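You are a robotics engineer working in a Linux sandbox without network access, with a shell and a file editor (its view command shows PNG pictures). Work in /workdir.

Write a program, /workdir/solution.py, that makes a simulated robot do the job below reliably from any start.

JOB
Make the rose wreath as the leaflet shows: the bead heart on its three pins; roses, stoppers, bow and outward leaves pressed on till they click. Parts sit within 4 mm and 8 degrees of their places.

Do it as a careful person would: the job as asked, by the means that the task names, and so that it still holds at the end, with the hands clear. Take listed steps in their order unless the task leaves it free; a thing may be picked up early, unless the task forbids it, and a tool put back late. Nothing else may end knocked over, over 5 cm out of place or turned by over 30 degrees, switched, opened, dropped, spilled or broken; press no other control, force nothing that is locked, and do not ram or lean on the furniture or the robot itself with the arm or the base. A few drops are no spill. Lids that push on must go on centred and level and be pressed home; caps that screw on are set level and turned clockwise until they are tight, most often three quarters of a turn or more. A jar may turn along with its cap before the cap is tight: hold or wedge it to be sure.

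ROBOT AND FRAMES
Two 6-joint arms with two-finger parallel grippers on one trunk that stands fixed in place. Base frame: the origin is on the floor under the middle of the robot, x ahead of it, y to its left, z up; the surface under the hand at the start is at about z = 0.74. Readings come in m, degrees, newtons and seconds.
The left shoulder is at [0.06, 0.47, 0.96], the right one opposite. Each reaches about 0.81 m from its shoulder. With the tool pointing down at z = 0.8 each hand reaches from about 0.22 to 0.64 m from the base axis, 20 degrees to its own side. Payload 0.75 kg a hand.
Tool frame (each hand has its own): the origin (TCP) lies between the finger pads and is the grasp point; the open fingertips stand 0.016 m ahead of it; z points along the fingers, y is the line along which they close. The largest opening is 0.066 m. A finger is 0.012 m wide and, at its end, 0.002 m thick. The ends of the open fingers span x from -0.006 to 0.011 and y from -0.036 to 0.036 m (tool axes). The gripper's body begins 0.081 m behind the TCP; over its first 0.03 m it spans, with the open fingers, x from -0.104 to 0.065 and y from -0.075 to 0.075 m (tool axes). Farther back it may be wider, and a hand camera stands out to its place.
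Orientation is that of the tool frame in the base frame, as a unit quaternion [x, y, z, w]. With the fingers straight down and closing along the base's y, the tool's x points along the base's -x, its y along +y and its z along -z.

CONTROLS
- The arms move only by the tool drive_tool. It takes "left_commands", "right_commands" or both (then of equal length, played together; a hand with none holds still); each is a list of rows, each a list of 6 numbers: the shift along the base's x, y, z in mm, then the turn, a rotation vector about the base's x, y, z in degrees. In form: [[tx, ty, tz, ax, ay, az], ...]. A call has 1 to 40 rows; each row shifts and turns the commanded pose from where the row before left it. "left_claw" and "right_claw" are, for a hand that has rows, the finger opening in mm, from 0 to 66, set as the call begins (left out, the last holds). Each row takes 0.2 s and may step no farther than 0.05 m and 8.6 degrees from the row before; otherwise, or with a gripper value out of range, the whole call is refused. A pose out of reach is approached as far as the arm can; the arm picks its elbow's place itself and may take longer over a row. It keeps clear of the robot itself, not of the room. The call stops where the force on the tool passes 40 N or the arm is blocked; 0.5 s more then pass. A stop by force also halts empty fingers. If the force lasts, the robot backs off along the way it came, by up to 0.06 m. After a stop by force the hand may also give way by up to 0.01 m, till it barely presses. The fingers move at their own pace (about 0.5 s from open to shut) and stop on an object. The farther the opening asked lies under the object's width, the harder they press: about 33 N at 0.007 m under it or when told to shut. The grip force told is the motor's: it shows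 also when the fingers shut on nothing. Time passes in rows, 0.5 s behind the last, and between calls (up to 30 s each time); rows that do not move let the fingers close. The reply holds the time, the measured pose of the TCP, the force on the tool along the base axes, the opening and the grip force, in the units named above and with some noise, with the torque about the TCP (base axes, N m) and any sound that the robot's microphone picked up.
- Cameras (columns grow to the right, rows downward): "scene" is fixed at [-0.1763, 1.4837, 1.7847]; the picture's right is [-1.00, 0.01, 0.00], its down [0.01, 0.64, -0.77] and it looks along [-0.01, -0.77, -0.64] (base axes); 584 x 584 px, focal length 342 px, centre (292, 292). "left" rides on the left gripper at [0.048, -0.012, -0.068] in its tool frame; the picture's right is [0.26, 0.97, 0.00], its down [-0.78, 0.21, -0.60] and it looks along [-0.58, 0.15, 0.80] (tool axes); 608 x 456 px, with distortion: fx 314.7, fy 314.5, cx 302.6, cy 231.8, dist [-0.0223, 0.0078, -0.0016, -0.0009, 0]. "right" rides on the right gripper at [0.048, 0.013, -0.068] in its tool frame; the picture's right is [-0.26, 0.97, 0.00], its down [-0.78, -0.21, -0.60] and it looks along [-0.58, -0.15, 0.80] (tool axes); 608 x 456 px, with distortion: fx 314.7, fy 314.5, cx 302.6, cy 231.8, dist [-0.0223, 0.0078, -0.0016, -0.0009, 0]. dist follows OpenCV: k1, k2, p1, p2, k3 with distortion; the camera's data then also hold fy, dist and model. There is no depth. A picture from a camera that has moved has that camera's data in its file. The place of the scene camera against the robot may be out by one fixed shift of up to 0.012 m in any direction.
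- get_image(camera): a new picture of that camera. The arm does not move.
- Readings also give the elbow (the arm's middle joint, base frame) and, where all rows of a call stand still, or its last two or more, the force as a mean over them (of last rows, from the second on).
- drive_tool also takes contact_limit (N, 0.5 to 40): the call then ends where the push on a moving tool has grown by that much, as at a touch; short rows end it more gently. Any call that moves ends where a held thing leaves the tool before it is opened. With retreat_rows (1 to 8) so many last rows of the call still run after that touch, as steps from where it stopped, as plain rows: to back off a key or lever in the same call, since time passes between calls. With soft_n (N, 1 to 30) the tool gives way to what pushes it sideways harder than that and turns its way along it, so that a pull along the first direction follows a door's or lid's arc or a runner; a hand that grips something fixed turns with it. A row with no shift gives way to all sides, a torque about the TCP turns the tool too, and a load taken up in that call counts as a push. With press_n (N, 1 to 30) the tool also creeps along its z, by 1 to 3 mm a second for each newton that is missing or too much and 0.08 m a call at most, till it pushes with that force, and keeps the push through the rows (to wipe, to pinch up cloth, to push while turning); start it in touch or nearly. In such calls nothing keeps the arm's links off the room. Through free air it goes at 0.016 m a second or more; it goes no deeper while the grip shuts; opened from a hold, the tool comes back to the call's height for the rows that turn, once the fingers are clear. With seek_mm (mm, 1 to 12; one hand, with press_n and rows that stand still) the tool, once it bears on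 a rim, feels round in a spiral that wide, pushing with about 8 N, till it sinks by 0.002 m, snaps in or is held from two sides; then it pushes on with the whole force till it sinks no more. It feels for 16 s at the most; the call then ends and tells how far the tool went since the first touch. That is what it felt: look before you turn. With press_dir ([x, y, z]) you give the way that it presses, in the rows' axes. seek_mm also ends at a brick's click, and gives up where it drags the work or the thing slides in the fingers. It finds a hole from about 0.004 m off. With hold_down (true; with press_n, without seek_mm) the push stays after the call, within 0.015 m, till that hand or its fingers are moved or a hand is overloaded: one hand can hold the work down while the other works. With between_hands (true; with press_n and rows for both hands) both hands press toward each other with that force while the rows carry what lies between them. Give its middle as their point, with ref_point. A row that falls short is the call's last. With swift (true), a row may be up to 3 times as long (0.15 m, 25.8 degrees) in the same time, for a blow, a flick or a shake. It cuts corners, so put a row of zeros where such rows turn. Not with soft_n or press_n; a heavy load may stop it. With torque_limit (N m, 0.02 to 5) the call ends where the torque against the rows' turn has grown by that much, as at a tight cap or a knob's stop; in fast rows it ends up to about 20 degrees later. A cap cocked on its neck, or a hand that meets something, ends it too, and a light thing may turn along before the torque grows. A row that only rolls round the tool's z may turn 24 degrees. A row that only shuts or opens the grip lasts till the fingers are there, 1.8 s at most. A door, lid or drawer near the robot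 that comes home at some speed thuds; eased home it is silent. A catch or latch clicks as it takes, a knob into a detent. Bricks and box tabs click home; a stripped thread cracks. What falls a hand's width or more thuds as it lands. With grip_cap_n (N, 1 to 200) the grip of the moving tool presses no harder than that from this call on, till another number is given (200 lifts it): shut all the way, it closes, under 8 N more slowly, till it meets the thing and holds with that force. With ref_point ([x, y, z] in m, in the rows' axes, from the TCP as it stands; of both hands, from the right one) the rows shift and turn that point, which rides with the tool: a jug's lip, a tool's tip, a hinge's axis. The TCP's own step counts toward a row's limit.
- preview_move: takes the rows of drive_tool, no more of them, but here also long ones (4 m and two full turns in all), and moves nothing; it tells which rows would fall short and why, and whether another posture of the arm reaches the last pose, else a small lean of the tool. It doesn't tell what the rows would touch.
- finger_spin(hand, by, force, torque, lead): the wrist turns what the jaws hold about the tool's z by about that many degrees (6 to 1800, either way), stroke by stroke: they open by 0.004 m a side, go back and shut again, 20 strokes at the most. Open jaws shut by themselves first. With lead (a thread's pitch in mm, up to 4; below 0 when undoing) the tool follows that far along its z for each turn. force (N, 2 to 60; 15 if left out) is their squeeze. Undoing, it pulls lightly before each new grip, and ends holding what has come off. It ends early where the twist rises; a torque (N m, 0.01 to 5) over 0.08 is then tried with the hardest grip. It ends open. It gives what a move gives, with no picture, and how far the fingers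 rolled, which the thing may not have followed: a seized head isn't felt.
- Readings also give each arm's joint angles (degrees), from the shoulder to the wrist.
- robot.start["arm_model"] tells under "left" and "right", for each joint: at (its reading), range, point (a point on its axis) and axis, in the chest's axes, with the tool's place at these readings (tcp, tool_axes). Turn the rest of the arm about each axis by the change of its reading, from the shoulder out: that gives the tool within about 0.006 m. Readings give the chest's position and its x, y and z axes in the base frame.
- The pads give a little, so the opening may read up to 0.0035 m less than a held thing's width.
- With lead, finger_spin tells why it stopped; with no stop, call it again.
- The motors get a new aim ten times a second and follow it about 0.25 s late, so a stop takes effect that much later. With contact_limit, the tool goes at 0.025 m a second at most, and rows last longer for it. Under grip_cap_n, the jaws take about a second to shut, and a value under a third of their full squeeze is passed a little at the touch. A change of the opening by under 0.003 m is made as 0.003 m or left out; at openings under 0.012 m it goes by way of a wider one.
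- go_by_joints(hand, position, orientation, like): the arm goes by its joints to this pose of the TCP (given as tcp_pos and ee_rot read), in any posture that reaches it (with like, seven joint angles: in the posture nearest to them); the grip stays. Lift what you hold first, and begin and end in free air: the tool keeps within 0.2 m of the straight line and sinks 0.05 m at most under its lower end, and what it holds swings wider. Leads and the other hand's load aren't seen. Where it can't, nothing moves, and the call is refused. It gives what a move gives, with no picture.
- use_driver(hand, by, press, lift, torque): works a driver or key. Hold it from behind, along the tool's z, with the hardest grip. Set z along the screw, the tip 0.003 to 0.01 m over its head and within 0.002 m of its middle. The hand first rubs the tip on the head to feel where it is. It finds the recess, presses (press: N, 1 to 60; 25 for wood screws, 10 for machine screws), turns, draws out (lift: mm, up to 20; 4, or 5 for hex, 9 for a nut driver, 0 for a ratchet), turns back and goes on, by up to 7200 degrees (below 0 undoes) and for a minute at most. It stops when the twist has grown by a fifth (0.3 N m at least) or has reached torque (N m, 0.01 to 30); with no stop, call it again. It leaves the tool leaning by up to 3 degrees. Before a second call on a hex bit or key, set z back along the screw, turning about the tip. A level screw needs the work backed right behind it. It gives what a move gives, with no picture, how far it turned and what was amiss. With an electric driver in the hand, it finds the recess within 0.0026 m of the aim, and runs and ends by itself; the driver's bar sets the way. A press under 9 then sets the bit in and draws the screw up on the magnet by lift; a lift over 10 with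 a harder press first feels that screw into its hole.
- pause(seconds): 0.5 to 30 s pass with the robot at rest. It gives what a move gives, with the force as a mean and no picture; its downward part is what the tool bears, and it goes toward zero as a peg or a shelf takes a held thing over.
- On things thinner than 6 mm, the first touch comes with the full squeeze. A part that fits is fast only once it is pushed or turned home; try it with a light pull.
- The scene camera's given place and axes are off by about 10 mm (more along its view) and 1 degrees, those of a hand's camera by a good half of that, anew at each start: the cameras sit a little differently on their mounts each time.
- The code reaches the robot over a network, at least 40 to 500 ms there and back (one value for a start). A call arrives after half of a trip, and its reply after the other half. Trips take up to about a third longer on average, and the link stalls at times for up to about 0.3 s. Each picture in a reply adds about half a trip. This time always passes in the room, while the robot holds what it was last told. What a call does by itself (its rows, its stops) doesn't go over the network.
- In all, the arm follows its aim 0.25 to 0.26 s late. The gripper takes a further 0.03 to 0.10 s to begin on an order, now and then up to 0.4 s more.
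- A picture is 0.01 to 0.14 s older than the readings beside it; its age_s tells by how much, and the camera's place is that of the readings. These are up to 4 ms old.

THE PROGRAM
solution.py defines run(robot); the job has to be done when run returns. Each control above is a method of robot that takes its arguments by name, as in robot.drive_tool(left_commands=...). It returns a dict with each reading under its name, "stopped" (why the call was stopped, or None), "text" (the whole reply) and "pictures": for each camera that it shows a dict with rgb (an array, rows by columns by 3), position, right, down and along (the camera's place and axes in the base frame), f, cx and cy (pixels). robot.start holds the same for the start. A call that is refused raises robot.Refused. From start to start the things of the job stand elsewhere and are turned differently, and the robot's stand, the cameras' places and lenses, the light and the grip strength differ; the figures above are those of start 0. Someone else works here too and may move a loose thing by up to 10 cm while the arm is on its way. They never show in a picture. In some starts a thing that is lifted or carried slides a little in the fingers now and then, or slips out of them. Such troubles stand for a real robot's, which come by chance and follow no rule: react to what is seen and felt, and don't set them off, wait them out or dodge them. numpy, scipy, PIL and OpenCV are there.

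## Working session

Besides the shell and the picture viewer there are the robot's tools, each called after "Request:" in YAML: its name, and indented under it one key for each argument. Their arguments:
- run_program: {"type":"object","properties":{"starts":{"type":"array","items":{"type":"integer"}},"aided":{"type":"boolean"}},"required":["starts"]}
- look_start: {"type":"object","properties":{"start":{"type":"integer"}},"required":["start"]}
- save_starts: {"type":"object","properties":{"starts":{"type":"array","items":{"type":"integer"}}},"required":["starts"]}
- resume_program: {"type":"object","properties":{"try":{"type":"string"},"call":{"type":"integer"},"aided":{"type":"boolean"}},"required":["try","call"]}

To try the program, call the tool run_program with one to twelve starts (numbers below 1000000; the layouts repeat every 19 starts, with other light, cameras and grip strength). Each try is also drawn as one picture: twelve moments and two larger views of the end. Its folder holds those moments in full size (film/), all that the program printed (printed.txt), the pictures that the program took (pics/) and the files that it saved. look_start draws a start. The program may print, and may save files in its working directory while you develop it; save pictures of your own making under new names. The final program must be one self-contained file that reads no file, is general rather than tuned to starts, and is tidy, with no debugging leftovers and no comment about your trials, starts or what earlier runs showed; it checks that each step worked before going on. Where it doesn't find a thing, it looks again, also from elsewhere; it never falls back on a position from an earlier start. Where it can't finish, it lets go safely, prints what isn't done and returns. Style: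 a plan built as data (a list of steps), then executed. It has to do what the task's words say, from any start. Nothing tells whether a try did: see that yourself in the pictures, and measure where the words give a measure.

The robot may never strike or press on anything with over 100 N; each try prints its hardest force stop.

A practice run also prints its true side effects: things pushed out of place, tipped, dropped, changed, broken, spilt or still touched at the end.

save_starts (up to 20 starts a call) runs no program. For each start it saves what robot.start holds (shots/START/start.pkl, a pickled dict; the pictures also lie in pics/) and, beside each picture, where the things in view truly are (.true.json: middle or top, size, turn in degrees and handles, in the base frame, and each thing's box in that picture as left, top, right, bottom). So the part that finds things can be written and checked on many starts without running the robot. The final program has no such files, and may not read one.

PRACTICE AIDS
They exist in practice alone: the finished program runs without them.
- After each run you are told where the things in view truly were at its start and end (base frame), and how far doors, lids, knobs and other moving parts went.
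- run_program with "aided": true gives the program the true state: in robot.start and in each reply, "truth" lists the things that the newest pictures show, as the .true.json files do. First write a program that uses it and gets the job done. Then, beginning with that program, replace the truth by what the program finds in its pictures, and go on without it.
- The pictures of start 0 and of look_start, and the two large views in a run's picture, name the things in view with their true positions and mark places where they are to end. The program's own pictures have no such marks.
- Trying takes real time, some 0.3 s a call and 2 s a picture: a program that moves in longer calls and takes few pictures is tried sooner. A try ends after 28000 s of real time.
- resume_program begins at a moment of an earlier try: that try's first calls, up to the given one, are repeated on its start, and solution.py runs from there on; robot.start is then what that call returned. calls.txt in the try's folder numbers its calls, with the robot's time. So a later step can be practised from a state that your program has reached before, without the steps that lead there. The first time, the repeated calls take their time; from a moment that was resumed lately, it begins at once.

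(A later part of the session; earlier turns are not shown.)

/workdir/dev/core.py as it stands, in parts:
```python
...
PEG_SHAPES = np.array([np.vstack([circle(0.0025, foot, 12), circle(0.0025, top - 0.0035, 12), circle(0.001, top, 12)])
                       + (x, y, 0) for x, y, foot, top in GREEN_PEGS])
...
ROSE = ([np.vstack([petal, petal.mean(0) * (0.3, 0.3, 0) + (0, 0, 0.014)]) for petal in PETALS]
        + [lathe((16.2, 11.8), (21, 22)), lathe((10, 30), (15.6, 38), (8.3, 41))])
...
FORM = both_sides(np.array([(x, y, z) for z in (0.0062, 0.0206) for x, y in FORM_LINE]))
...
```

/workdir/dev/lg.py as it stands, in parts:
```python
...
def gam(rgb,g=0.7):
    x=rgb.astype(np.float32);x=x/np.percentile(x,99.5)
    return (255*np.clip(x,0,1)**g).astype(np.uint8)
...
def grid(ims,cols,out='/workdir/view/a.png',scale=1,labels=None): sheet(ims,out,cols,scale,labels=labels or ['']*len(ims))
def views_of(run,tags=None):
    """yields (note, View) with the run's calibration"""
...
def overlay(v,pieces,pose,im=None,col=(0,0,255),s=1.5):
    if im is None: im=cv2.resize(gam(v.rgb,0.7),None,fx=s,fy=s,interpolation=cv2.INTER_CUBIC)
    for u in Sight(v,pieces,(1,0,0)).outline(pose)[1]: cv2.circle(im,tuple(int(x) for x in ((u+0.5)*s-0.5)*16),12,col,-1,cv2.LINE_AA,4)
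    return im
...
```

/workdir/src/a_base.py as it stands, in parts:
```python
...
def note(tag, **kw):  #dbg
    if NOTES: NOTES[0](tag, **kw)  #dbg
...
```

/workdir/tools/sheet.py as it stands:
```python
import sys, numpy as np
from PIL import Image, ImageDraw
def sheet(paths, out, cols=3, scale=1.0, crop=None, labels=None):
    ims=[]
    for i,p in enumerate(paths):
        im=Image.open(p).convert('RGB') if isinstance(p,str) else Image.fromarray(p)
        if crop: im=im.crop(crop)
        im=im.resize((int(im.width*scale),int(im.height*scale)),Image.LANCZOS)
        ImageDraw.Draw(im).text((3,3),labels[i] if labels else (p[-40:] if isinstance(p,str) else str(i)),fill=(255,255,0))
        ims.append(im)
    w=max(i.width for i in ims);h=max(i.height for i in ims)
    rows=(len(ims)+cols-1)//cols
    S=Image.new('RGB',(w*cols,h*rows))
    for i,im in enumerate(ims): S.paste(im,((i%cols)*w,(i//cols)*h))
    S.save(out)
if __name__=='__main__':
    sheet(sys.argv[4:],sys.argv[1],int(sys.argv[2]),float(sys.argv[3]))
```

```bash
cd /workdir && cat src/j_job.py src/p_plan.py
```

```text
# ---------------------------------------------------------------- handling the parts

Step = namedtuple("Step", "kind slot peg")
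Move = namedtuple("Move", "cost arm part tool spot")
RELAY_COST = 5.0
SPARE_OPENING = 0.006
IN_FINGERS = np.array([0.0015, 0.0009, 0.0015, 0.024, 0.06, 0.024])
SLIDES = [twist((0, 0, dz, 0, rad(tilt), 0)) for dz in (0, 0.005, -0.005, -0.01) for tilt in (0, 12, -12)]
EYELETS = np.array([(x, y, 0) for x, y in PINS])


class Held:
    """A part in a hand. Grip is the part's pose in the tool's frame."""

    def __init__(self, arm, part, view):
        self.arm, self.part, self.first_view = arm, part, view
        self.grip = self.first_grip = inv(view.tool) @ part.pose

    @property
    def pose(self):
        return self.arm.pose @ self.grip

    @property
    def pieces(self):
        pieces, ratio = self.part.look.pieces, (self.arm.read("grip_width") + 0.0008) / self.part.grasp.width
        return pieces if pieces is BEADS else squashed(pieces, self.grip[1, :3], min(ratio, 1))

    @property
    def there(self):
        return self.arm.read("grip_width") > 0.35 * self.part.grasp.width

    def feel(self):
        if not self.there:
            raise Trouble(f"the {self.part.kind} slipped out of the fingers")

    def measure(self):
        """Find the part's exact place in the fingers as they have just shut on it."""
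        view, rose = self.first_view, self.part.look.pieces is ROSE
        sights, spread = [Sight(view, self.pieces, self.part.look.mix)], np.array([0.002, 0.002, 0.0003, 0.005, 0.005, 0.06])
        result = fit(sights, self.pose, spread)
        if rose and result.quality < 0.72:
            result = max(result, fit_turned(sights, self.pose, spread), key=lambda result: result.quality)
        say("   shut", (result.pose - self.pose)[:3, 3] * 1e3, np.degrees(turn_between(self.pose, result.pose)), result.quality, "w", self.arm.read("grip_width") * 1e3, "g", self.arm.read("grasp_force"), "grip", (inv(view.tool) @ result.pose)[:3, 3] * 1e3)  #dbg
        if result.quality > 0.4:
            self.grip = self.first_grip = inv(view.tool) @ result.pose

    def check(self, view):
        """Take up any slide of the part in the fingers from a view."""
        self.feel()
        pivot = frame(pos=PINCH)
        if self.part.look.pieces is ROSE:
            result = follow_texture(self.first_view, self.pieces, self.first_grip, view, IN_FINGERS, pivot)
            grip = result.pose
        else:
            sights = [Sight(view, self.pieces, self.part.look.mix)]
            same = fit(sights, view.tool @ self.grip, IN_FINGERS / 10, (3, 3), view.tool @ pivot)
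            slides = SLIDES if same.quality < 0.5 else SLIDES[:1]
            result = max((fit(sights, view.tool @ pivot @ slide @ inv(pivot) @ self.grip, IN_FINGERS, pivot=view.tool @ pivot)
                          for slide in slides), key=lambda result: result.quality * min(result.seen, 30))
            say("   same", same.quality, result.quality, result.seen)  #dbg
            result = result if result.quality > same.quality + 0.08 else same
            grip = inv(view.tool) @ result.pose
        say("   held", (grip - self.first_grip)[:3, 3] * 1e3, np.degrees(turn_between(self.first_grip, grip)), "q", result.quality, "w", self.arm.read("grip_width") * 1e3)  #dbg
        if result.quality > 0.25:
            self.grip = grip

    def cover(self, view):
        return cv2.dilate(view.cover(self.pieces, self.pose), disc(9))


class Search:
    """The odds of where a peg truly is, against where it was seen."""

    OFFSETS = np.stack(np.meshgrid(*[np.arange(-12, 13) * 0.0005] * 2, [0.0], indexing="ij"), -1)[:, :, 0]

    def __init__(self):
        far = norm(self.OFFSETS, axis=2)
        self.odds = np.exp(-0.5 * (far / 0.001) ** 2) + 0.03 * np.exp(-0.5 * (far / 0.0025) ** 2)

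    def aim(self):
        return self.OFFSETS.reshape(-1, 3)[blur(self.odds, 2).argmax()]

    def missed(self, offset):
        self.odds *= 1 - 0.85 * np.exp(-(norm(self.OFFSETS[..., :2] - offset[:2], axis=2) / 0.0014) ** 4)


class Worker(Bench):
    """Plans and carries out the steps."""

    def __init__(self, robot):
        super().__init__(robot)
        self.held, self.aim, self.bad_aims, self.stale = None, None, [], True

    # -- planning

    def effort(self, arm, tools, opening, obstacles):
        """The effort at these tool poses, raised for those that are like one at which this arm has failed."""
        cost = effort(arm, tools, opening, obstacles)
        for bad in [tool for other, tool in self.bad_aims if other is arm]:
            gaps = tools - bad
            cost += 3 * ((norm(gaps[..., :3, 3], axis=-1) < 0.02) & (norm(gaps[..., :3, :3], axis=(-1, -2)) < 0.6))
        return cost

    def efforts(self, arm, kind, poses, opening, obstacles, count):
        """For each pose of a part and each hold: the least effort, and the tool's pose for it."""
        ways, costs = holds(kind)
        tools = np.array(poses)[:, None, None] @ turns(count if is_round(kind) else 1)[:, None] @ ways
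        cost = self.effort(arm, tools, opening, obstacles) + costs / 2
        return cost.min(1), np.take_along_axis(tools, cost.argmin(1)[:, None, :, None, None], 1)[:, 0]

    def choose(self, step):
        """The best next move toward a step: a part straight to its place, or to a spot for a new grasp."""
        kind, grasp = step.kind, GRASPS[step.kind]
        loose = [part for part in self.parts if part.kind == kind and part.slot is None]
        moves, picks = [], {}
        for part in loose:
            obstacles = self.obstacles(part)
            for arm in self.arms:
                pick, tools = self.efforts(arm, kind, [part.pose], grasp.opening, obstacles, 36)
                place = self.efforts(arm, kind, [self.form @ step.slot], grasp.width + SPARE_OPENING, obstacles, 48)[0]
                picks[part, arm] = pick[0], tools[0], place[0]
                best = (pick + place).argmin()
                moves.append(Move((pick + place).min(), arm, part, tools[0, best], None))
        if moves and min(move.cost for move in moves) > RELAY_COST + 1 and kind != "bead heart":
            moves += self.relays(kind, picks)
        move = min(moves, key=lambda move: move.cost, default=None)
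        if move is None or not np.isfinite(move.cost):
            raise Trouble(f"no {kind} is in sight and in reach")
        return move

    def free_spots(self, kind, obstacles):
        """Poses on the bare mat, clear of all else, at which a part of this kind may be put down."""
        cells = BENCH.points[::8, ::8][cv2.erode(cv2.dilate(self.bare, disc(41)), disc(77))[::8, ::8] > 0]
        cells = cells[np.argsort(np.max([norm(cells - arm.shoulder[:2], axis=1) for arm in self.arms], 0))]
        poses = np.array([level(x, y, TABLE, 0) for x, y in cells])[:, None] @ turns(1 if is_round(kind) else 8)
        rims = np.vstack([circle(radius, 0.006, 12) + (x, y, 0) for x, y, radius, _ in GRASPS[kind].posts])
        middles = np.array([(x, y, 0.006) for x, y, _, _ in GRASPS[kind].posts])
        free = obstacles.clearance(poses, np.vstack([rims, middles])) > 0.012
        return poses[free][:100 if is_round(kind) else 240]

    def relays(self, kind, picks):
        grasp, obstacles, moves = GRASPS[kind], self.obstacles(), []
        spots = self.free_spots(kind, obstacles)
        if not len(spots):
            return moves
        there = {arm: self.efforts(arm, kind, spots, grasp.opening, obstacles, 18)[0] for arm in self.arms}
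        onward = np.min([(there[arm] + place).min(1) for (_, arm), (_, _, place) in picks.items()], 0)
        for (part, arm), (pick, tools, _) in picks.items():
            costs = pick + there[arm] + onward[:, None]
            i, best = np.unravel_index(costs.argmin(), costs.shape)
            moves.append(Move(RELAY_COST + 0.7 * costs[i, best], arm, part, tools[best], spots[i]))
        return moves

    def best_pose(self, held, pose, opening):
        """The pose itself, or for a round part that turn of it which suits the hand best."""
        poses = pose @ turns(72 if is_round(held.part.kind) else 1)
        costs = self.effort(held.arm, poses @ inv(held.grip), opening, self.obstacles(held.part))
        if not np.isfinite(costs.min()):
            raise Trouble(f"the {held.part.kind} can't be put there as it is held")
        return poses[costs.argmin()]

    # -- picking up and putting down

    def inspect(self, view, part):
        """Measure a loose part's pose from a near view; it may have been moved a little."""
        look = part.look
        sights = [Sight(view, look.pieces, look.mix)]
        near = [] if look.pieces is BEADS else self.candidates([view], part.kind, Area.around(part.pose[:3, 3], 0.06), 0.45)
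        for pose in [other.pose for other in near if self.is_new(other, part)][:2] + [part.pose]:
            result = fit_turned(sights, pose) if look.pieces is ROSE else fit(sights, pose)
            say("   inspect", (result.pose - part.pose)[:2, 3] * 1e3, result.quality, result.seen)  #dbg
            if result.quality > 0.6 and result.seen > 15:
                part.pose = result.pose if look.pieces is not STOPPER else frame(pos=result.pose[:3, 3])
                return
        self.doubts.append(part)
        raise Trouble(f"the {part.kind} is no longer where it was")

    def pick(self, arm, part, tool):
        grasp, planned = part.grasp, part.pose
        self.travel(arm, raised(tool, HOVER), rest=3, claw=grasp.opening)
        note("hover", kind=part.kind, pose=part.pose)  #dbg
        self.inspect(arm.look(), part)
        if norm((part.pose - planned)[:2, 3]) > 0.012:
            return None
        tool = shifted(tool, (part.pose - planned)[:3, 3]) if is_round(part.kind) else part.pose @ inv(planned) @ tool
        self.aim = arm, tool
        arm.glide(raised(tool, 0.016), 0.012)
        for trust in (1, 0.6, 0.6, 0.6):
            arm.nudge(tool, PINCH, trust=trust)
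            miss = apply(arm.pose, PINCH) - apply(tool, PINCH)
            if norm(miss) < 0.0018:
                break
        say("   at", miss * 1e3, trust)  #dbg
        if norm(miss) > 0.0045 or miss[2] > 0.0028:
            raise Trouble(f"the fingers did not get down to the {part.kind}")
        arm.send([], rest=5, claw=0)
        note("shut", kind=part.kind, pose=part.pose)  #dbg
        view = arm.look()
        if not 0.5 * grasp.width < arm.read("grip_width") < grasp.width + 0.003:
            raise Trouble(f"the fingers did not close on the {part.kind}")
        across = view.tool[:3, 1] * (1, 1, 0)
        part.pose = shifted(part.pose, across * (across @ (apply(view.tool, PINCH) - apply(tool, PINCH))))
        self.held = Held(arm, part, view)
        self.held.measure()
        return self.held

    def let_go(self, arm, opening):
        arm.relax()
        arm.send([], rest=3, claw=opening)
        self.held = None
        arm.glide(raised(arm.pose, HOVER), 0.012, rest=3)

    def carry(self, held, pose):
        hang = (held.arm.pose - held.pose)[2, 3] + 0.03 * (held.part.kind == "bead heart")
        self.travel(held.arm, pose @ inv(held.grip), hang=max(hang - 0.005, 0.02), rest=3)
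        note("carried", kind=held.part.kind, grip=held.grip)  #dbg
        view = held.arm.look()
        held.check(view)
        return view

    def set_down(self, held, spot):
        arm, part = held.arm, held.part
        spot = self.best_pose(held, spot, part.grasp.opening)
        self.carry(held, raised(spot, 0.03))
        arm.glide(raised(spot, 0.012) @ inv(held.grip), 0.01)
        for trust in (1, 0, 0):
            arm.nudge(raised(spot, -0.002) @ inv(held.grip), held.grip[:3, 3], rest=3, trust=trust)
            if (held.pose - spot)[2, 3] < 0.0015:
                break
        say("   set", (held.pose - spot)[:3, 3] * 1e3)  #dbg
        part.pose = level(*held.pose[:2, 3], TABLE, yaw_of(held.pose))
        self.let_go(arm, part.grasp.opening)

    # -- pressing on

    def press_on(self, held, step):
        arm, part, search = held.arm, held.part, Search()
        opening = part.grasp.width + SPARE_OPENING
        for _ in range(4):
            slot = inv(self.form) @ self.best_pose(held, self.form @ step.slot, opening)
            self.aim, views = (arm, self.form @ slot @ inv(held.grip)), []
            for height in (0.11, 0.034):
                views.append(self.carry(held, raised(self.form @ slot, step.peg + height)))
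                views[-1].hide(held.cover(views[-1]))
            if not self.locate_form(views, slot, part):
                raise Trouble("the form is no longer where it was")
            if self.thread(held, self.form @ slot, step.peg, search):
                self.press(held, self.form @ slot)
            arm.relax()
            if "snap" in arm.sounds:
                part.slot = slot
                self.draw_home(held)
                self.let_go(arm, opening)
                note("left", kind=part.kind, slot=slot)  #dbg
                if AFTER: self.locate_form([arm.look()], slot)  #dbg
                return True
        raise Trouble(f"the {part.kind} did not go on its peg")

    def draw_home(self, held):
        """Pressing makes the form creep. Draw it back a little by the part that has just clicked on."""
        back = (self.form_home @ held.part.slot - held.pose)[:3, 3] * (1, 1, 0)
        if 0.005 < norm(back) < 0.04:
            held.arm.nudge(shifted(held.arm.pose, back * 0.005 / norm(back)), held.grip[:3, 3])
            say("   drawn", back * 1e3, (self.form_home @ held.part.slot - held.pose)[:3, 3] * 1e3)  #dbg

    def thread(self, held, seat, peg, search):
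        """Dab a part on the peg till its socket takes it. Peg is the height of the peg's top over the seat."""
        arm, mouth = held.arm, held.grip[:3, 3]
        tool = seat @ inv(held.grip)
        arm.sounds = ""
        arm.glide(raised(tool, peg + 0.016), 0.008)
        for dab in range(6):
            aim = shifted(tool, search.aim())
            arm.nudge(raised(aim, peg + 0.006), mouth, trust=0 if dab else 1)
            show("near", held, seat)  #dbg
            if norm((apply(arm.pose, mouth) - apply(aim, mouth))[:2]) > 0.003:
                arm.nudge(raised(aim, peg + 0.005), mouth)
                show("near", held, seat)  #dbg
            arm.nudge(raised(aim, peg - 0.008), mouth, rest=3, trust=0.5)
            show("in", held, seat)  #dbg
            if (held.pose - seat)[2, 3] > peg - 0.005:
                arm.send([arm.sent + arm.load(mouth, 2.5)], rest=3)
                show("more", held, seat)  #dbg
            held.feel()
            miss = (held.pose - seat)[:3, 3]
            if miss[2] < peg - 0.005:
                return True
            search.missed(miss)
        return False

    def press(self, held, seat):
        """Push a threaded part down, harder and harder, till it clicks."""
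        arm, mouth = held.arm, held.grip[:3, 3]
        drops = np.linspace(0, (held.pose - seat)[2, 3], 5)[1:]
        arm.follow([arm.steer(raised(arm.pose, -drop), mouth) for drop in drops], trust=0)
        show("down", held, seat)  #dbg
        base = arm.sent
        for force in range(4, 36, 4):
            if "snap" in arm.sounds or arm.send(np.linspace(arm.sent, base + arm.load(mouth, force), 3)[1:], rest=3):
                break
            show(f"press {force}", held, seat)  #dbg

    # -- the bead heart

    def watch(self, held, helper):
        """Measure both the heart and the form in a picture of the other hand. Returns how far off the eyelets are."""
        note("watch", grip=held.grip, tool=held.arm.pose, form=self.form)  #dbg
        view = helper.look()
        view.hide(cv2.dilate(view.cover(hand_shape(held.arm.side, held.arm.read("grip_width")), held.arm.pose), disc(9)))
        sights, pivot = [Sight(view, BEADS, (0, 0.5, 0.5))], held.pose @ inv(held.first_grip) @ frame(pos=PINCH)
        spread = np.array([0.003, 0.003, 0.003, 0.04, 0.04, 0.03])
        result = fit(sights, held.pose, spread, pivot=pivot)
        if result.quality < 0.5:
            result = max((fit(sights, pivot @ twist((0, 0, 0, *rad(turn))) @ inv(pivot) @ held.pose, spread, pivot=pivot)
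                          for turn in itertools.product((0, 8, -8), (0, 10, -10), (0, 4, -4))), key=lambda result: result.quality)
        grip = inv(held.arm.pose) @ result.pose
        say("   watch", (grip - held.first_grip)[:3, 3] * 1e3, np.degrees(turn_between(held.first_grip, grip)), "q", result.quality, result.seen)  #dbg
        if result.quality < 0.35:
            raise Trouble("the bead heart is not where the hand should hold it")
        held.grip = grip
        view.hide(held.cover(view))
        self.locate_form([view], np.eye(4), held.part)
        say("     seen", self.eyelet_misses(held) * 1e3)  #dbg
        return self.eyelet_misses(held)

    def eyelet_misses(self, held):
        return apply(held.pose, EYELETS) - apply(raised(self.form, RIM), EYELETS)

    def lay_heart(self, held, step):
        arm, part = held.arm, held.part
        helper, = set(self.arms) - {arm}

        def lower(height, trust):
            goal = raised(self.form @ step.slot, height) @ inv(held.grip)
            arm.nudge(goal, apply(held.grip, EYELETS.mean(0)), rest=3, trust=trust)
            say("     lower", height * 1e3, self.eyelet_misses(held) * 1e3, arm.reply.get(arm.side + "_mean force"))  #dbg
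            held.feel()

        self.travel(arm, raised(self.form @ step.slot, 0.07) @ inv(held.grip), hang=0.05, rest=3)
        held.feel()
        self.aim, self.busy = (arm, self.form @ step.slot @ inv(held.grip)), set()
        self.view_from(helper, apply(self.form, (0.01, 0.03, 0.03)), lean=8, distance=0.29, shoot=False)
        self.busy.add(arm)
        self.watch(held, helper)
        for _ in range(8):
            arm.glide(raised(self.form @ step.slot, 0.045) @ inv(held.grip), 0.008)
            lower(step.peg + 0.012, 1)
            self.watch(held, helper)
            for _ in range(4):
                lower(step.peg + 0.006, 0.6)
                if norm(self.eyelet_misses(held)[:, :2], axis=1).max() < 0.002:
                    break
            lower(step.peg - 0.009, 0.5)
            misses = self.watch(held, helper)
            if norm(misses[:, :2], axis=1).max() < 0.004 and misses[:, 2].max() < step.peg - 0.003:
                lower(0.002, 0)
                self.watch(held, helper)  #dbg
                lying = held.pose
                self.let_go(arm, part.grasp.width + SPARE_OPENING)
                held.grip = inv(arm.pose) @ lying
                misses = self.watch(held, helper)
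                part.pose = held.pose
                if norm(misses[:, :2], axis=1).max() < 0.004 and misses[:, 2].max() < 0.006:
                    part.slot = step.slot
                return part.slot is not None
            arm.relax()
        raise Trouble("the bead heart did not go on its pins")

    # -- a whole step

    def attempt(self, step):
        """Make one move toward a step. Returns whether the step is done."""
        self.aim = None
        move = self.choose(step)
        say(step.kind, step.slot[:2, 3] * 1e3, move.arm.side, "from", move.part.pose[:2, 3] * 1e3, "cost", move.cost, "lean", np.degrees(np.arccos(-move.tool[2, 2])), "via", None if move.spot is None else move.spot[:2, 3] * 1e3, "call", self.robot.n)  #dbg
        held = self.pick(move.arm, move.part, move.tool)
        if held is None:
            return False
        if move.spot is not None:
            self.set_down(held, move.spot)
            return False
        return self.lay_heart(held, step) if step.kind == "bead heart" else self.press_on(held, step)

    def free_hands(self):
        """Put back what is held, open the fingers and lift them."""
        held = self.held
        if held and held.there:
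            arm, tool = held.arm, held.first_view.tool
            with contextlib.suppress(Trouble):
                self.travel(arm, raised(tool, 0.03), hang=0.05)
                arm.glide(raised(tool, 0.002), 0.008, rest=3)
        for arm in self.busy | ({held.arm} if held else set()):
            self.let_go(arm, arm.read("grip_width") + 0.008)

    def do(self, step):
        """Bring one part to its place, whatever goes wrong on the way. Returns whether that worked."""
        for _ in range(10):
            try:
                if self.stale:
                    self.survey()
                    self.stale = False
                if self.attempt(step):
                    return True
            except Trouble as trouble:
                print(f"{step.kind}: {trouble}")
                say("TROUBLE", str(trouble), "call", self.robot.n, [(a.reply["stopped"], a.sounds, a.read("grip_width"), a.pose[:3, 3].round(3).tolist()) for a in self.busy])  #dbg
                if self.aim and (not self.held or self.held.there):
                    self.bad_aims.append(self.aim)
                self.free_hands()
                self.stale = True
        return False


AFTER = True  #dbg
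def show(tag, held, seat):  #dbg
    arm = held.arm; say("    ", tag, (held.pose - seat)[:3, 3] * 1e3, "rot", np.degrees(turn_between(seat, held.pose)).round(1), "F", np.round(arm.reply.get(arm.side + "_mean force") or 0, 1), arm.sounds)  #dbg
# ---------------------------------------------------------------- the plan

def steps(kind, places, seat, top, yaws=None):
    return [Step(kind, level(x, y, seat, rad(yaw)), top - seat) for (x, y), yaw in zip(places, yaws or [0] * len(places))]


PLAN = (steps("red rose", RED_PEGS, PAD, ROSE_PEG_TOP)
        + steps("cream rose", CREAM_PEGS, PAD, ROSE_PEG_TOP)
        + steps("pink rose", PINK_PEGS[::-1], PAD, ROSE_PEG_TOP)
        + steps("bead heart", [(0, 0)], RIM, PIN_TOP)
        + steps("stopper", PINS, RIM + 0.0035, PIN_TOP)
        + steps("leaf sprig", LEAF_PEGS, RIM, RIM_PEG_TOP, [23, -23, 101.6, -101.6])
        + steps("bow", [BOW_PEG], RIM, RIM_PEG_TOP))
```

```bash
cd /workdir && cat dev/rec.py dev/lg.py dev/brief.py; ls dev runs | head -120
```

```text
import pickle, time, os
np.set_printoptions(precision=4, suppress=True, linewidth=200)
class Recorder:
    def __init__(s, robot):
        s._r = robot; s.start = robot.start; s.Refused = robot.Refused; s.log = [('start', {}, robot.start)]; s.n = 0; s.truth = None
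    def __getattr__(s, name):
        f = getattr(s._r, name)
        def g(**kw):
            r = f(**kw); s.n += 1
            r2 = dict(r); r2.pop('text', None); r2['n'] = s.n
            if r.get('pictures'):
                r2['pictures'] = {c: dict(p, rgb=None) for c, p in r['pictures'].items()}
                s.truth = r.get('truth')
            else: r2.pop('truth', None)
            s.log.append((name, kw, r2)); return r
        return g
    def note(s, tag, **kw): s.log.append(('note', dict(kw, tag=tag), {}))
    def save(s): pickle.dump(s.log, open('log.pkl', 'wb'))
def this_start(): return int(os.getcwd().split('start')[-1].split('_')[0])
def run(robot):
    import sys, traceback
    robot = Recorder(robot); NOTES.append(robot.note); out = sys.stdout; sys.stdout = open('out.txt', 'w', buffering=1); t0 = time.time()
    try: go(robot)
    except BaseException:
        traceback.print_exc(file=sys.stdout); print(traceback.format_exc()[-200:], file=out)
    finally:
        print('END cpu', time.process_time(), 'wall', time.time() - t0, 'calls', robot.n)
        sys.stdout.close(); sys.stdout = out; robot.save()
import sys,pickle,glob,os
sys.path.insert(0,'/workdir/dev');sys.path.insert(0,'/workdir/tools')
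from core import *
from sheet import sheet
np.set_printoptions(precision=4,suppress=True,linewidth=200)
class Fake:
    def __init__(s,start): s.start=start
def load(run):
    path=glob.glob(f'/workdir/runs/{run}*/log.pkl')[0] if not os.path.exists(f'/workdir/runs/{run}/log.pkl') else f'/workdir/runs/{run}/log.pkl'
    log=pickle.load(open(path,'rb'))
    files=sorted([f for f in glob.glob(os.path.dirname(path)+'/pics/*.png') if int(os.path.basename(f).split('_')[0])>0],key=lambda f:int(os.path.basename(f).split('_')[0]))
    for f,r in zip(files,[r for n,kw,r in log if n=='get_image']): r['file']=f
    r=Fake(log[0][2]);arms={h:Arm(r,h) for h in HANDS}
    return log,arms
def pic(reply):
    c,p=next(iter(reply['pictures'].items()));p=dict(p)
    if p['rgb'] is None: p['rgb']=np.array(Image.open(reply['file']).convert('RGB'))
    if p['rgb'].ndim<3: p['rgb']=cv2.imdecode(p['rgb'],1)
    return c,p
def gam(rgb,g=0.7):
    x=rgb.astype(np.float32);x=x/np.percentile(x,99.5)
    return (255*np.clip(x,0,1)**g).astype(np.uint8)
from PIL import Image,ImageDraw
def plot(series,title='',size=(330,220),equal=False):
    """series: list of (x,y,colour or list of colours,line)"""
    im=Image.new('RGB',size,'white');d=ImageDraw.Draw(im)
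    X=np.concatenate([np.ravel(s[0]) for s in series]);Y=np.concatenate([np.ravel(s[1]) for s in series])
    x0,x1,y0,y1=X.min(),X.max()+1e-9,Y.min(),Y.max()+1e-9
    if equal:
        s=max((x1-x0)/(size[0]-50),(y1-y0)/(size[1]-35));x1=x0+s*(size[0]-50);y1=y0+s*(size[1]-35)
    f=lambda x,y:(40+(x-x0)/(x1-x0)*(size[0]-50),size[1]-18-(y-y0)/(y1-y0)*(size[1]-35))
    def ticks(a,b):
        st=10**np.floor(np.log10((b-a)/2.5));st*=max([k for k in(1,2,5) if (b-a)/(st*k)>=2.5]);return np.arange(np.ceil(a/st),np.floor(b/st)+1)*st
    for t in ticks(x0,x1): d.line([f(t,y0),f(t,y1)],fill=(220,220,220));d.text((f(t,y0)[0]-8,size[1]-14),f'{t:.4g}',fill='black')
    for t in ticks(y0,y1): d.line([f(x0,t),f(x1,t)],fill=(220,220,220) if abs(t)>1e-12 else (120,120,120));d.text((1,f(x0,t)[1]-5),f'{t:.4g}',fill='black')
    for s in series:
        P=[f(x,y) for x,y in zip(s[0],s[1])]
        if len(s)>3 and s[3]: d.line(P,fill=s[2])
        for i,(x,y) in enumerate(P): d.ellipse([x-1.5,y-1.5,x+1.5,y+1.5],fill=s[2] if isinstance(s[2],(str,tuple)) else s[2][i])
    d.text((45,1),title,fill='black');return np.array(im)
def grid(ims,cols,out='/workdir/view/a.png',scale=1,labels=None): sheet(ims,out,cols,scale,labels=labels or ['']*len(ims))
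def views_of(run,tags=None):
    """yields (note, View) with the run's calibration"""
    log,arms=load(run);out=[];form=None
    for n,kw,r in log:
        if n=='note' and kw['tag']=='calib':
            for a,e in zip(arms.values(),kw['errors']): a.set_errors(e)
            form=kw['form']
    note={}
    for n,kw,r in log:
        if n in('drive_tool','pause','go_by_joints'):
            for a in arms.values(): a.reply=r
        elif n=='note' and kw['tag'] not in('aim','calib'): note=kw
        elif n=='get_image':
            if tags is None or note.get('tag') in tags:
                c,p=pic(r)
                if c in arms: v=View(arms[c],p);v.truth=r.get('truth');v.n=r.get('n');v.note=note;out.append(v)
            note={}
    return out,arms,form
def draw(v,pts,col=(0,255,0),im=None,s=2,g=0.7,r=1):
    if im is None: im=cv2.resize(gam(v.rgb,g),None,fx=s,fy=s,interpolation=cv2.INTER_CUBIC)
    for u in v.project(pts).reshape(-1,2): cv2.circle(im,tuple(int(x) for x in np.clip((u+0.5)*s-0.5,-1e4,1e4)*16),r*16,col,-1,cv2.LINE_AA,4)
    return im
def truth_conv(form,truth):
    c=np.array([t for t in truth if 'form' in t['name']][0]['centre'])
    return lambda t:level(*apply(form,[t['centre'][0]-c[0]+0.012,t['centre'][1]-c[1],0]),rad(t['yaw'])+yaw_of(form))
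def ortho(v,M,z,half=0.04,n=200):
    g=(np.arange(n)+0.5)/n*2*half-half;X,Y=np.meshgrid(g,-g)
    return sample(v.rgb,v.project(apply(M,np.stack([X,Y,X*0+z],-1))))
def closeups(run,name):
    V,arms,form=views_of(run,('close','survey'));conv=truth_conv(form,sum([v.truth for v in V],[]));out=[]
    for v in V:
        if v.note['tag']=='close' and name in v.note['name']:
            c=[t for t in v.truth if t['name']==v.note['name'].replace('_part','')]
            if c:
                t=min(c,key=lambda t:norm(conv(t)[:3,3]-v.note['p']));v.part=conv(t);v.t=t;v.run=run;out.append(v)
    return out
def overlay(v,pieces,pose,im=None,col=(0,0,255),s=1.5):
    if im is None: im=cv2.resize(gam(v.rgb,0.7),None,fx=s,fy=s,interpolation=cv2.INTER_CUBIC)
    for u in Sight(v,pieces,(1,0,0)).outline(pose)[1]: cv2.circle(im,tuple(int(x) for x in ((u+0.5)*s-0.5)*16),12,col,-1,cv2.LINE_AA,4)
    return im
def crop(im,v,p,half,s=1.5):
    c=np.clip((v.project(p)*s).astype(int),-200,1100)+600;h=int(half*s);return np.pad(im,((600,900),(600,900),(0,0)))[c[1]-h:c[1]+h,c[0]-h:c[0]+h]
import re,sys,glob,numpy as np
num=lambda l:[float(x) for x in re.findall(r'-?\d+\.\d+',l)]
full='-f' in sys.argv
for run in [a for a in sys.argv[1:] if a[0]!='-']:
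  for f in sorted(glob.glob(f'/workdir/runs/{run}*/out.txt')):
    T=open(f).read();print('==',f.split('/')[-2],T.strip().split('\n')[-1][:60]);ok=0;dabs=[]
    for b in re.split(r'\n(?=(?:red rose|cream rose|pink rose|stopper|leaf sprig|bow|bead heart) \[)',T)[1:]:
        L=b.split('\n');h=L[0];H=[num(l) for l in L if l.startswith('   held')];n=b.count('     in ');W=b.count('   watch')
        tr=[l[8:150] for l in L if l.startswith(('TROUBLE','FAILED','Traceback'))]
        big=[x for x in H if np.linalg.norm(x[:3])>4.5 or x[6]<0.25]
        if n: dabs.append(n)
        if full or tr or n>5 or big or W:
            m=re.match(r'(\w+).* (\[.*?\]) (left|right) from (\[.*?\]) cost ([\d.]+) lean ([\d.]+) via (.*) call (\d+)',h)
            print(f'{m[8]} {m[1]}{m[2]} {m[3][0]} {np.round(eval(m[4]))} c{m[5]} l{m[6]}{" via" if m[7]!="None" else ""} dabs{n}',f'watch{W}' if W else '',' '.join(f'{np.linalg.norm(x[:3]):.1f}/{np.linalg.norm(x[3:6]):.0f}q{x[6]:.1f}' for x in (H[:4] if big else [])),*tr)
    print('   dabs',dabs)
dev:
__pycache__
an1.py
an10.py
an11.py
an12.py
an13.py
an14.py
an15.py
an16.py
an17.py
an18.py
an19.py
an2.py
an20.py
an21.py
an22.py
an23.py
an24.py
an25.py
an26.py
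an27.py
an28.py
an29.py
an3.py
an30.py
an31.py
an32.py
an33.py
an34.py
an35.py
an36.py
an37.py
an38.py
an39.py
an4.py
an40.py
an41.py
an5.py
an6.py
an7.py
an8.py
an9.py
ba1.pkl
ba1.py
ba2.pkl
ba2.py
beads0.pkl
beads1.pkl
bow1.pkl
brief.py
build.py
core.py
e3.py
e4.py
e5.py
e6.py
e7.py
e8.py
e9.py
form1.pkl
gen.py
kin.py
leaf1.pkl
learn.py
lg.py
rec.py
rose0.pkl
rose1.pkl
rose2.pkl
simplan.py
small.pkl
views.pkl
x.py

runs:
002_start1
003_start0
004_start3
004_start7
005_start10
005_start15
005_start2
005_start5
006_start15
006_start2
006_start5
007_start2
007_start5
008_start2
008_start5
009_start0
009_start3
009_start6
010_start2
010_start3
011_start0
011_start2
011_start3
011_start4
012_start0
013_start2
014_start1
014_start11
014_start16
014_start19
014_start8
014_start9
```

```bash
cd /workdir && python3 dev/brief.py 014 | cut -c1-230; ls runs/014_start11; ls start0/pics view | head -30; nproc; free -g | head -2
```

```text
== 014_start1 END cpu 46.803862827 wall 1274.4910018444061 calls 698
258 pink[27.0, 80.0] r [ 498. -306.] c0.72 l16.0 dabs15  0.9/2q0.5 1.0/2q0.6 3.2/4q0.5 2.5/3q0.5
398 bead[0.0, 0.0] l [359. 331.] c6.59 l10.0 dabs0   the left arm was stopped on its way call 405 [('stopped in row 5 (left hand): the held thing left the tool; the commanded pose is now the meas
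426 bead[0.0, 0.0] l [359. 335.] c6.58 l10.0 dabs0 watch5 
528 stopper[-46.0, -85.0] r [227.  85.] c1.24 l0.0 dabs1  7.0/14q0.6 0.3/2q0.7
   dabs [3, 1, 1, 1, 1, 2, 1, 5, 15, 1, 1, 1, 1, 1, 1, 1, 1, 1, 1]
== 014_start11 END cpu 309.251384379 wall 2212.6836869716644 calls 1251
75 red[30.0, 27.0] r [ 274. -304.] c2.83 l27.0 dabs0   the red rose is no longer where it was call 79 [(None, '', 0.0601, [0.275, -0.304, 0.827])]
99 red[30.0, 27.0] r [ 274. -304.] c2.83 l27.0 dabs0   the red rose is no longer where it was call 103 [(None, '', 0.0601, [0.274, -0.306, 0.828])]
123 red[30.0, 27.0] r [ 354. -544.] c2.79 l27.0 dabs0   the red rose is no longer where it was call 126 [(None, '', 0.0601, [0.355, -0.544, 0.828])]
146 red[30.0, 27.0] r [ 274. -304.] c2.84 l27.0 dabs0   the red rose is no longer where it was call 150 [(None, '', 0.0601, [0.275, -0.306, 0.83])]
170 red[30.0, 27.0] r [ 350. -538.] c2.81 l27.0 dabs0   the red rose is no longer where it was call 173 [(None, '', 0.0601, [0.352, -0.538, 0.829])]
193 red[30.0, 27.0] r [ 546. -238.] c2.8 l27.0 dabs0   the form is no longer where it was call 204 [(None, '', 0.0431, [0.417, 0.096, 0.868])]
226 red[30.0, 27.0] r [ 274. -304.] c4.01 l27.0 dabs0   the red rose is no longer where it was call 230 [(None, '', 0.0601, [0.275, -0.304, 0.828])]
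250 red[30.0, 27.0] r [ 350. -538.] c3.97 l27.0 dabs0   the red rose is no longer where it was call 253 [(None, '', 0.0601, [0.35, -0.536, 0.828])]
273 red[30.0, 27.0] r [ 274. -304.] c4.01 l27.0 dabs0   the red rose is no longer where it was call 277 [(None, '', 0.0601, [0.276, -0.305, 0.829])]
297 red[30.0, 27.0] r [ 352. -540.] c3.96 l27.0 dabs0   the red rose is no longer where it was call 300 [(None, '', 0.0601, [0.353, -0.539, 0.829])] ed rose
320 red[30.0, -27.0] r [ 538. -236.] c0.86 l16.0 dabs0   the form is no longer where it was call 334 [(None, '', 0.0435, [0.417, 0.044, 0.863])]
356 red[30.0, -27.0] r [ 540. -236.] c1.19 l16.0 dabs0   the form is no longer where it was call 367 [(None, '', 0.0434, [0.42, 0.043, 0.848])]
389 red[30.0, -27.0] r [ 536. -232.] c1.46 l16.0 dabs0   the form is no longer where it was call 401 [(None, '', 0.0435, [0.418, 0.041, 0.856])]
484 cream[82.0, -36.0] r [ 624. -248.] c3.28 l22.0 dabs0   the form is no longer where it was call 497 [(None, 'snap', 0.0433, [0.467, 0.033, 0.85])]
569 pink[-19.0, -28.0] r [ 364. -162.] c1.44 l8.0 dabs0   the form is no longer where it was call 579 [(None, 'snap', 0.0433, [0.367, 0.038, 0.843])]
601 pink[-19.0, -28.0] r [ 458. -342.] c2.09 l10.0 dabs0   the form is no longer where it was call 613 [(None, 'snap', 0.0433, [0.362, 0.039, 0.849])]
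635 pink[-19.0, -28.0] r [ 366. -164.] c4.54 l8.0 dabs0  2.5/3q0.2 2.6/4q0.3 the form is no longer where it was call 649 [(None, 'snap', 0.0433, [0.368, 0.041, 0.859])]
671 pink[-19.0, -28.0] r [ 546. -148.] c4.66 l22.0 dabs0  2.1/2q0.2 0.7/1q0.3 the form is no longer where it was call 682 [(None, 'snap', 0.0434, [0.369, 0.037, 0.854])]
704 pink[-19.0, -28.0] r [ 270. -386.] c5.1 l10.0 dabs0   the form is no longer where it was call 716 [(None, 'snap', 0.0433, [0.364, 0.036, 0.841])]
777 pink[-19.0, 28.0] r [ 540. -150.] c1.52 l22.0 dabs0   the form is no longer where it was call 791 [(None, 'snap', 0.0433, [0.37, 0.093, 0.844])]
896 pink[78.0, -91.0] r [ 446. -232.] c3.34 l22.0 dabs0   the form is no longer where it was call 910 [(None, 'snap', 0.0433, [0.467, -0.023, 0.855])]
991 bead[0.0, 0.0] l [340. 431.] c6.19 l0.0 dabs0 watch5 
1083 leaf[140.7, 97.9] l [241. 195.] c0.22 l0.0 dabs7  
   dabs [3, 2, 2, 1, 1, 1, 2, 1, 1, 1, 1, 1, 1, 7, 1, 1, 3, 1]
== 014_start16 END cpu 165.264181622 wall 1931.999727487564 calls 909
77 red[30.0, -27.0] r [ 224. -370.] c0.28 l0.0 dabs0   the fingers did not get down to the red rose call 84 [(None, 'snap', 0.06, [0.22, -0.374, 0.8])]
127 cream[82.0, 36.0] r [ 306. -218.] c0.94 l16.0 dabs0   the fingers did not close on the cream rose call 136 [(None, 'snap', 0.0, [0.308, -0.216, 0.77])]
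181 cream[82.0, -36.0] r [ 306. -294.] c0.08 l8.0 dabs1  5.3/8q0.4 0.9/1q0.5 no cream rose is in sight and in reach call 202 [(None, 'snap', 0.051, [0.413, -0.017, 0.852])]
271 pink[-19.0, 28.0] r [ 500. -250.] c1.78 l0.0 dabs1  5.0/8q0.6 1.2/2q0.6
412 bead[0.0, 0.0] l [293. 374.] c6.98 l10.0 dabs0 watch5 
592 leaf[39.3, -150.1] r [275. 165.] c3.87 l27.0 dabs19  5.1/2q0.7 5.1/3q0.7 5.2/3q0.6 5.2/3q0.7
690 bow[-126.0, 0.0] r [263. -88.] c6.34 l0.0 dabs1   the bow slipped out of the fingers call 708 [(None, '', 0.0, [0.202, 0.018, 0.807])] no bow is in sight and in reach call 728 [(None, 'snap', 0.0658, [0.229, 0.263, 1.026])] no
   dabs [1, 1, 1, 1, 2, 1, 1, 1, 1, 3, 1, 1, 1, 1, 1, 1, 1, 19, 1]
== 014_start19 END cpu 230.829122214 wall 2070.2354633808136 calls 1135
87 red[30.0, -27.0] r [ 238. -234.] c5.47 l37.0 dabs0   the red rose is no longer where it was call 92 [(None, '', 0.06, [0.242, -0.237, 0.829])]
112 red[30.0, -27.0] r [ 238. -234.] c5.48 l37.0 dabs0   the red rose is no longer where it was call 116 [(None, '', 0.06, [0.242, -0.238, 0.829])]
136 red[30.0, -27.0] r [ 336. -444.] c5.55 l37.0 dabs0   the red rose is no longer where it was call 139 [(None, '', 0.06, [0.337, -0.445, 0.829])]
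159 red[30.0, -27.0] r [ 336. -444.] c5.55 l37.0 dabs0   the red rose is no longer where it was call 162 [(None, '', 0.06, [0.337, -0.446, 0.829])]
182 red[30.0, -27.0] r [ 238. -234.] c5.5 l37.0 dabs0   the red rose is no longer where it was call 186 [(None, '', 0.06, [0.243, -0.238, 0.828])]
206 red[30.0, -27.0] r [ 238. -234.] c5.48 l37.0 dabs0   the red rose is no longer where it was call 210 [(None, '', 0.06, [0.241, -0.238, 0.829])]
230 red[30.0, -27.0] r [ 336. -444.] c5.55 l37.0 dabs0   the red rose is no longer where it was call 233 [(None, '', 0.06, [0.337, -0.446, 0.827])]
253 red[30.0, -27.0] r [ 238. -234.] c5.48 l37.0 dabs0   the red rose is no longer where it was call 257 [(None, '', 0.06, [0.242, -0.237, 0.829])]
277 red[30.0, -27.0] r [ 336. -444.] c5.54 l37.0 dabs0   the red rose is no longer where it was call 280 [(None, '', 0.06, [0.338, -0.446, 0.829])]
300 red[30.0, -27.0] r [ 336. -444.] c5.55 l37.0 dabs0   the red rose is no longer where it was call 303 [(None, '', 0.06, [0.337, -0.446, 0.829])] ed rose
379 cream[-61.0, 0.0] r [ 552. -240.] c5.12 l32.0 dabs1  0.9/1q0.2 1.0/1q0.3
552 pink[78.0, -91.0] l [259. -44.] c0.1 l0.0 dabs10  
612 pink[78.0, 91.0] r [578. -88.] c6.04 l22.0 via dabs0   the pink rose is no longer where it was call 615 [(None, 'snap', 0.0604, [0.572, -0.093, 0.813])]
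635 pink[78.0, 91.0] r [ 466. -434.] c5.08 l8.0 via dabs0   the pink rose is no longer where it was call 638 [(None, 'snap', 0.06, [0.462, -0.434, 0.826])]
699 bead[0.0, 0.0] l [367. 517.] c6.5 l10.0 dabs0 watch5 
765 stopper[-46.0, -85.0] l [704. 420.] c11.01 l32.0 dabs14  4.4/0q0.6 15.3/10q0.6 12.6/3q0.5 17.9/3q0.5 the stopper did not go on its peg call 856 [(None, '', 0.0166, [0.32, 0.093, 0.759])]
880 stopper[-46.0, -85.0] l [552. 166.] c4.22 l0.0 dabs0   the stopper is no longer where it was call 882 [(None, '', 0.033, [0.55, 0.169, 0.81])]
903 stopper[-46.0, -85.0] l [710. 416.] c11.58 l27.0 dabs6  4.5/0q0.6 13.1/11q0.8 9.7/24q0.6 9.7/24q0.6 the form is no longer where it was call 937 [(None, '', 0.0167, [0.351, 0.101, 0.838])]
1101 bow[-126.0, 0.0] l [279.  32.] c6.31 l0.0 dabs1  4.6/3q0.7 4.6/3q0.7
   dabs [1, 1, 4, 1, 3, 1, 1, 1, 10, 1, 1, 1, 14, 6, 1, 1, 1, 1, 1, 1]
== 014_start8 END cpu 155.6934369 wall 1512.041567325592 calls 871
221 pink[-19.0, 28.0] r [ 430. -374.] c4.16 l16.0 dabs7  
331 pink[78.0, -91.0] r [ 602. -156.] c2.39 l16.0 dabs0   the form is no longer where it was call 343 [(None, 'snap', 0.0433, [0.46, -0.036, 0.854])]
430 bead[0.0, 0.0] l [355. 415.] c6.81 l10.0 dabs0 watch5 
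551 leaf[140.7, -97.9] l [557. 406.] c7.21 l27.0 dabs0   the form is no longer where it was call 561 [(None, 'snap', 0.0111, [0.521, -0.03, 0.829])]
597 leaf[140.7, -97.9] r [291. -44.] c6.59 l22.0 dabs0   the form is no longer where it was call 608 [(None, 'snap', 0.0107, [0.523, -0.036, 0.812])]
630 leaf[140.7, -97.9] r [289. -43.] c9.54 l22.0 dabs0   the form is no longer where it was call 641 [(None, 'snap', 0.0107, [0.522, -0.036, 0.816])]
686 leaf[39.3, 150.1] l [235. 310.] c0.06 l0.0 dabs1   no leaf sprig is in sight and in reach call 709 [(None, 'snap', 0.0218, [0.432, 0.214, 0.841])] no leaf sprig is in sight and in reach call 730 [(None, 'snap', 0.0659, [0.23, 
   dabs [1, 1, 1, 3, 1, 4, 7, 1, 1, 1, 1, 1, 1, 2, 1, 1, 1, 1, 1]
== 014_start9 END cpu 60.971624999 wall 1195.7236301898956 calls 640
176 pink[-19.0, -28.0] r [ 364. -148.] c0.79 l8.0 dabs0   the pink rose is no longer where it was call 178 [(None, 'snap', 0.0605, [0.362, -0.15, 0.839])]
312 pink[78.0, -91.0] r [ 634. -206.] c2.69 l16.0 dabs0   the fingers did not get down to the pink rose call 320 [(None, 'snap', 0.0601, [0.639, -0.205, 0.78])]
408 bead[0.0, 0.0] l [347. 422.] c6.85 l10.0 dabs0 watch5 
601 bow[-126.0, 0.0] l [267. -51.] c6.44 l0.0 dabs1  2.8/2q0.7 4.9/3q0.8
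   dabs [1, 1, 1, 2, 1, 1, 1, 1, 2, 1, 1, 1, 1, 1, 1, 1, 1, 1, 1]
calls.txt
film
film.png
log.pkl
out.txt
pics
printed.txt
solution.py
start0/pics:
000_left.json
000_left.png
000_right.json
000_right.png
000_scene.json
000_scene.png

view:
a.png
b.png
2
               total        used        free      shared  buff/cache   available
Mem:               3           0           3           0           0           3
```

```bash
cd /workdir && for s in 11 8 19; do echo == $s; grep -B8 "form is no longer" runs/014_start$s/out.txt | grep "^   form" | awk '{print}' | cut -c1-80 | awk 'NR%7==1 || NR%7==4'; done; for s in 1 8 9 11 16 19; do echo $s $(grep "^   form" runs/014_start$s/out.txt | awk '{print $(NF-1)}' | sort -n | awk '{a[NR]=$1} END{print NR, a[1], a[int(NR*0.1)+1], a[int(NR/2)], a[NR]}'); done
```

```text
== 11
   form [3.97, -2.82] 0.21 q 0.18 298
   form [-7.6, 10.35] 1.03 q 0.16 314
   form [-0.65, 0.5] 1.07 q 0.5 437
   form [0.55, 2.52] 0.79 q 0.37 425
   form [-1.71, -1.15] 0.77 q 0.5 467
   form [-5.39, 3.65] 1.24 q 0.21 482
   form [-0.95, 0.68] 0.33 q 0.22 397
   form [-4.88, 9.34] 1.07 q 0.2 382
   form [-2.59, 0.26] 1.87 q 0.19 232
   form [-6.63, 6.82] 1.34 q 0.21 235
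   form [2.6, -1.63] 0.62 q 0.4 381
   form [-1.86, 1.55] 0.34 q 0.3 381
   form [3.07, -0.53] 0.75 q 0.32 309
   form [-4.2, 7.67] -0.32 q 0.24 327
   form [-1.16, 0.21] 0.57 q 0.51 404
   form [-4.17, 4.47] 0.29 q 0.32 380
   form [3.86, 0.66] 1.03 q 0.13 372
   form [-1.14, 11.76] 0.64 q 0.34 289
   form [-1.23, -0.29] 0.47 q 0.54 293
   form [-1.21, -0.21] 0.52 q 0.54 293
   form [-1.15, -3.08] -0.07 q 0.19 232
   form [-7.58, 6.87] 0.62 q 0.29 253
   form [-0.39, 0.11] 0.61 q 0.46 415
   form [-2.51, 5.61] 0.69 q 0.27 423
== 8
   form [-1.4, 0.25] -0.96 q 0.59 438
   form [-1.42, 0.33] -0.89 q 0.59 438
   form [0.8, 1.9] -0.88 q 0.51 138
   form [-3.23, 7.21] -0.92 q 0.53 119
   form [-0.6, 0.45] -1.18 q 0.53 142
   form [0.19, 3.35] -0.73 q 0.26 143
   form [-0.37, 0.75] -1.03 q 0.58 128
   form [-1.54, 4.42] -0.63 q 0.22 125
== 19
   form [0.12, 0.11] -3.27 q 0.59 3
   form [-6.81, 8.3] -3.31 q 0.43 3
1 47 0.64 0.79 0.86 0.92
8 89 0.06 0.22 0.75 0.92
9 52 0.0 0.0 0.85 0.91
11 148 0.1 0.17 0.48 0.92
16 58 0.69 0.77 0.84 0.91
19 72 0.0 0.51 0.87 0.93
```

```bash
cd /workdir && cat > dev/an42.py <<'E'
from lg import *
V,arms,form=views_of('014_start11',('carried','hover'))
print([(v.n,v.note['tag']) for v in V][:30])
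ims=[]
for v in V:
    if v.n in (79,203,204,201,333,334,497) or (v.note['tag']=='carried' and v.n in range(198,205)):
        im=cv2.resize(gam(v.rgb,0.7),None,fx=1.2,fy=1.2,interpolation=cv2.INTER_CUBIC)
        if v.note['tag']=='carried':
            im=overlay(v,FORM,form,im,s=1.2);im=overlay(v,list(PEG_SHAPES),form,im,(255,0,0),s=1.2)
        else: im=overlay(v,ROSE,v.note['pose'],im,s=1.2)
        ims.append(im);print(v.n)
grid(ims[:4],2)
E
cd dev && python3 an42.py
```

```text
[(79, 'hover'), (103, 'hover'), (126, 'hover'), (150, 'hover'), (173, 'hover'), (196, 'hover'), (202, 'carried'), (204, 'carried'), (230, 'hover'), (253, 'hover'), (277, 'hover'), (300, 'hover'), (323, 'hover'), (332, 'carried'), (334, 'carried'), (359, 'hover'), (365, 'carried'), (367, 'carried'), (392, 'hover'), (399, 'carried'), (401, 'carried'), (426, 'hover'), (433, 'carried'), (435, 'carried'), (459, 'hover'), (465, 'carried'), (467, 'carried'), (487, 'hover'), (495, 'carried'), (497, 'carried')]
79
202
204
334
497
```

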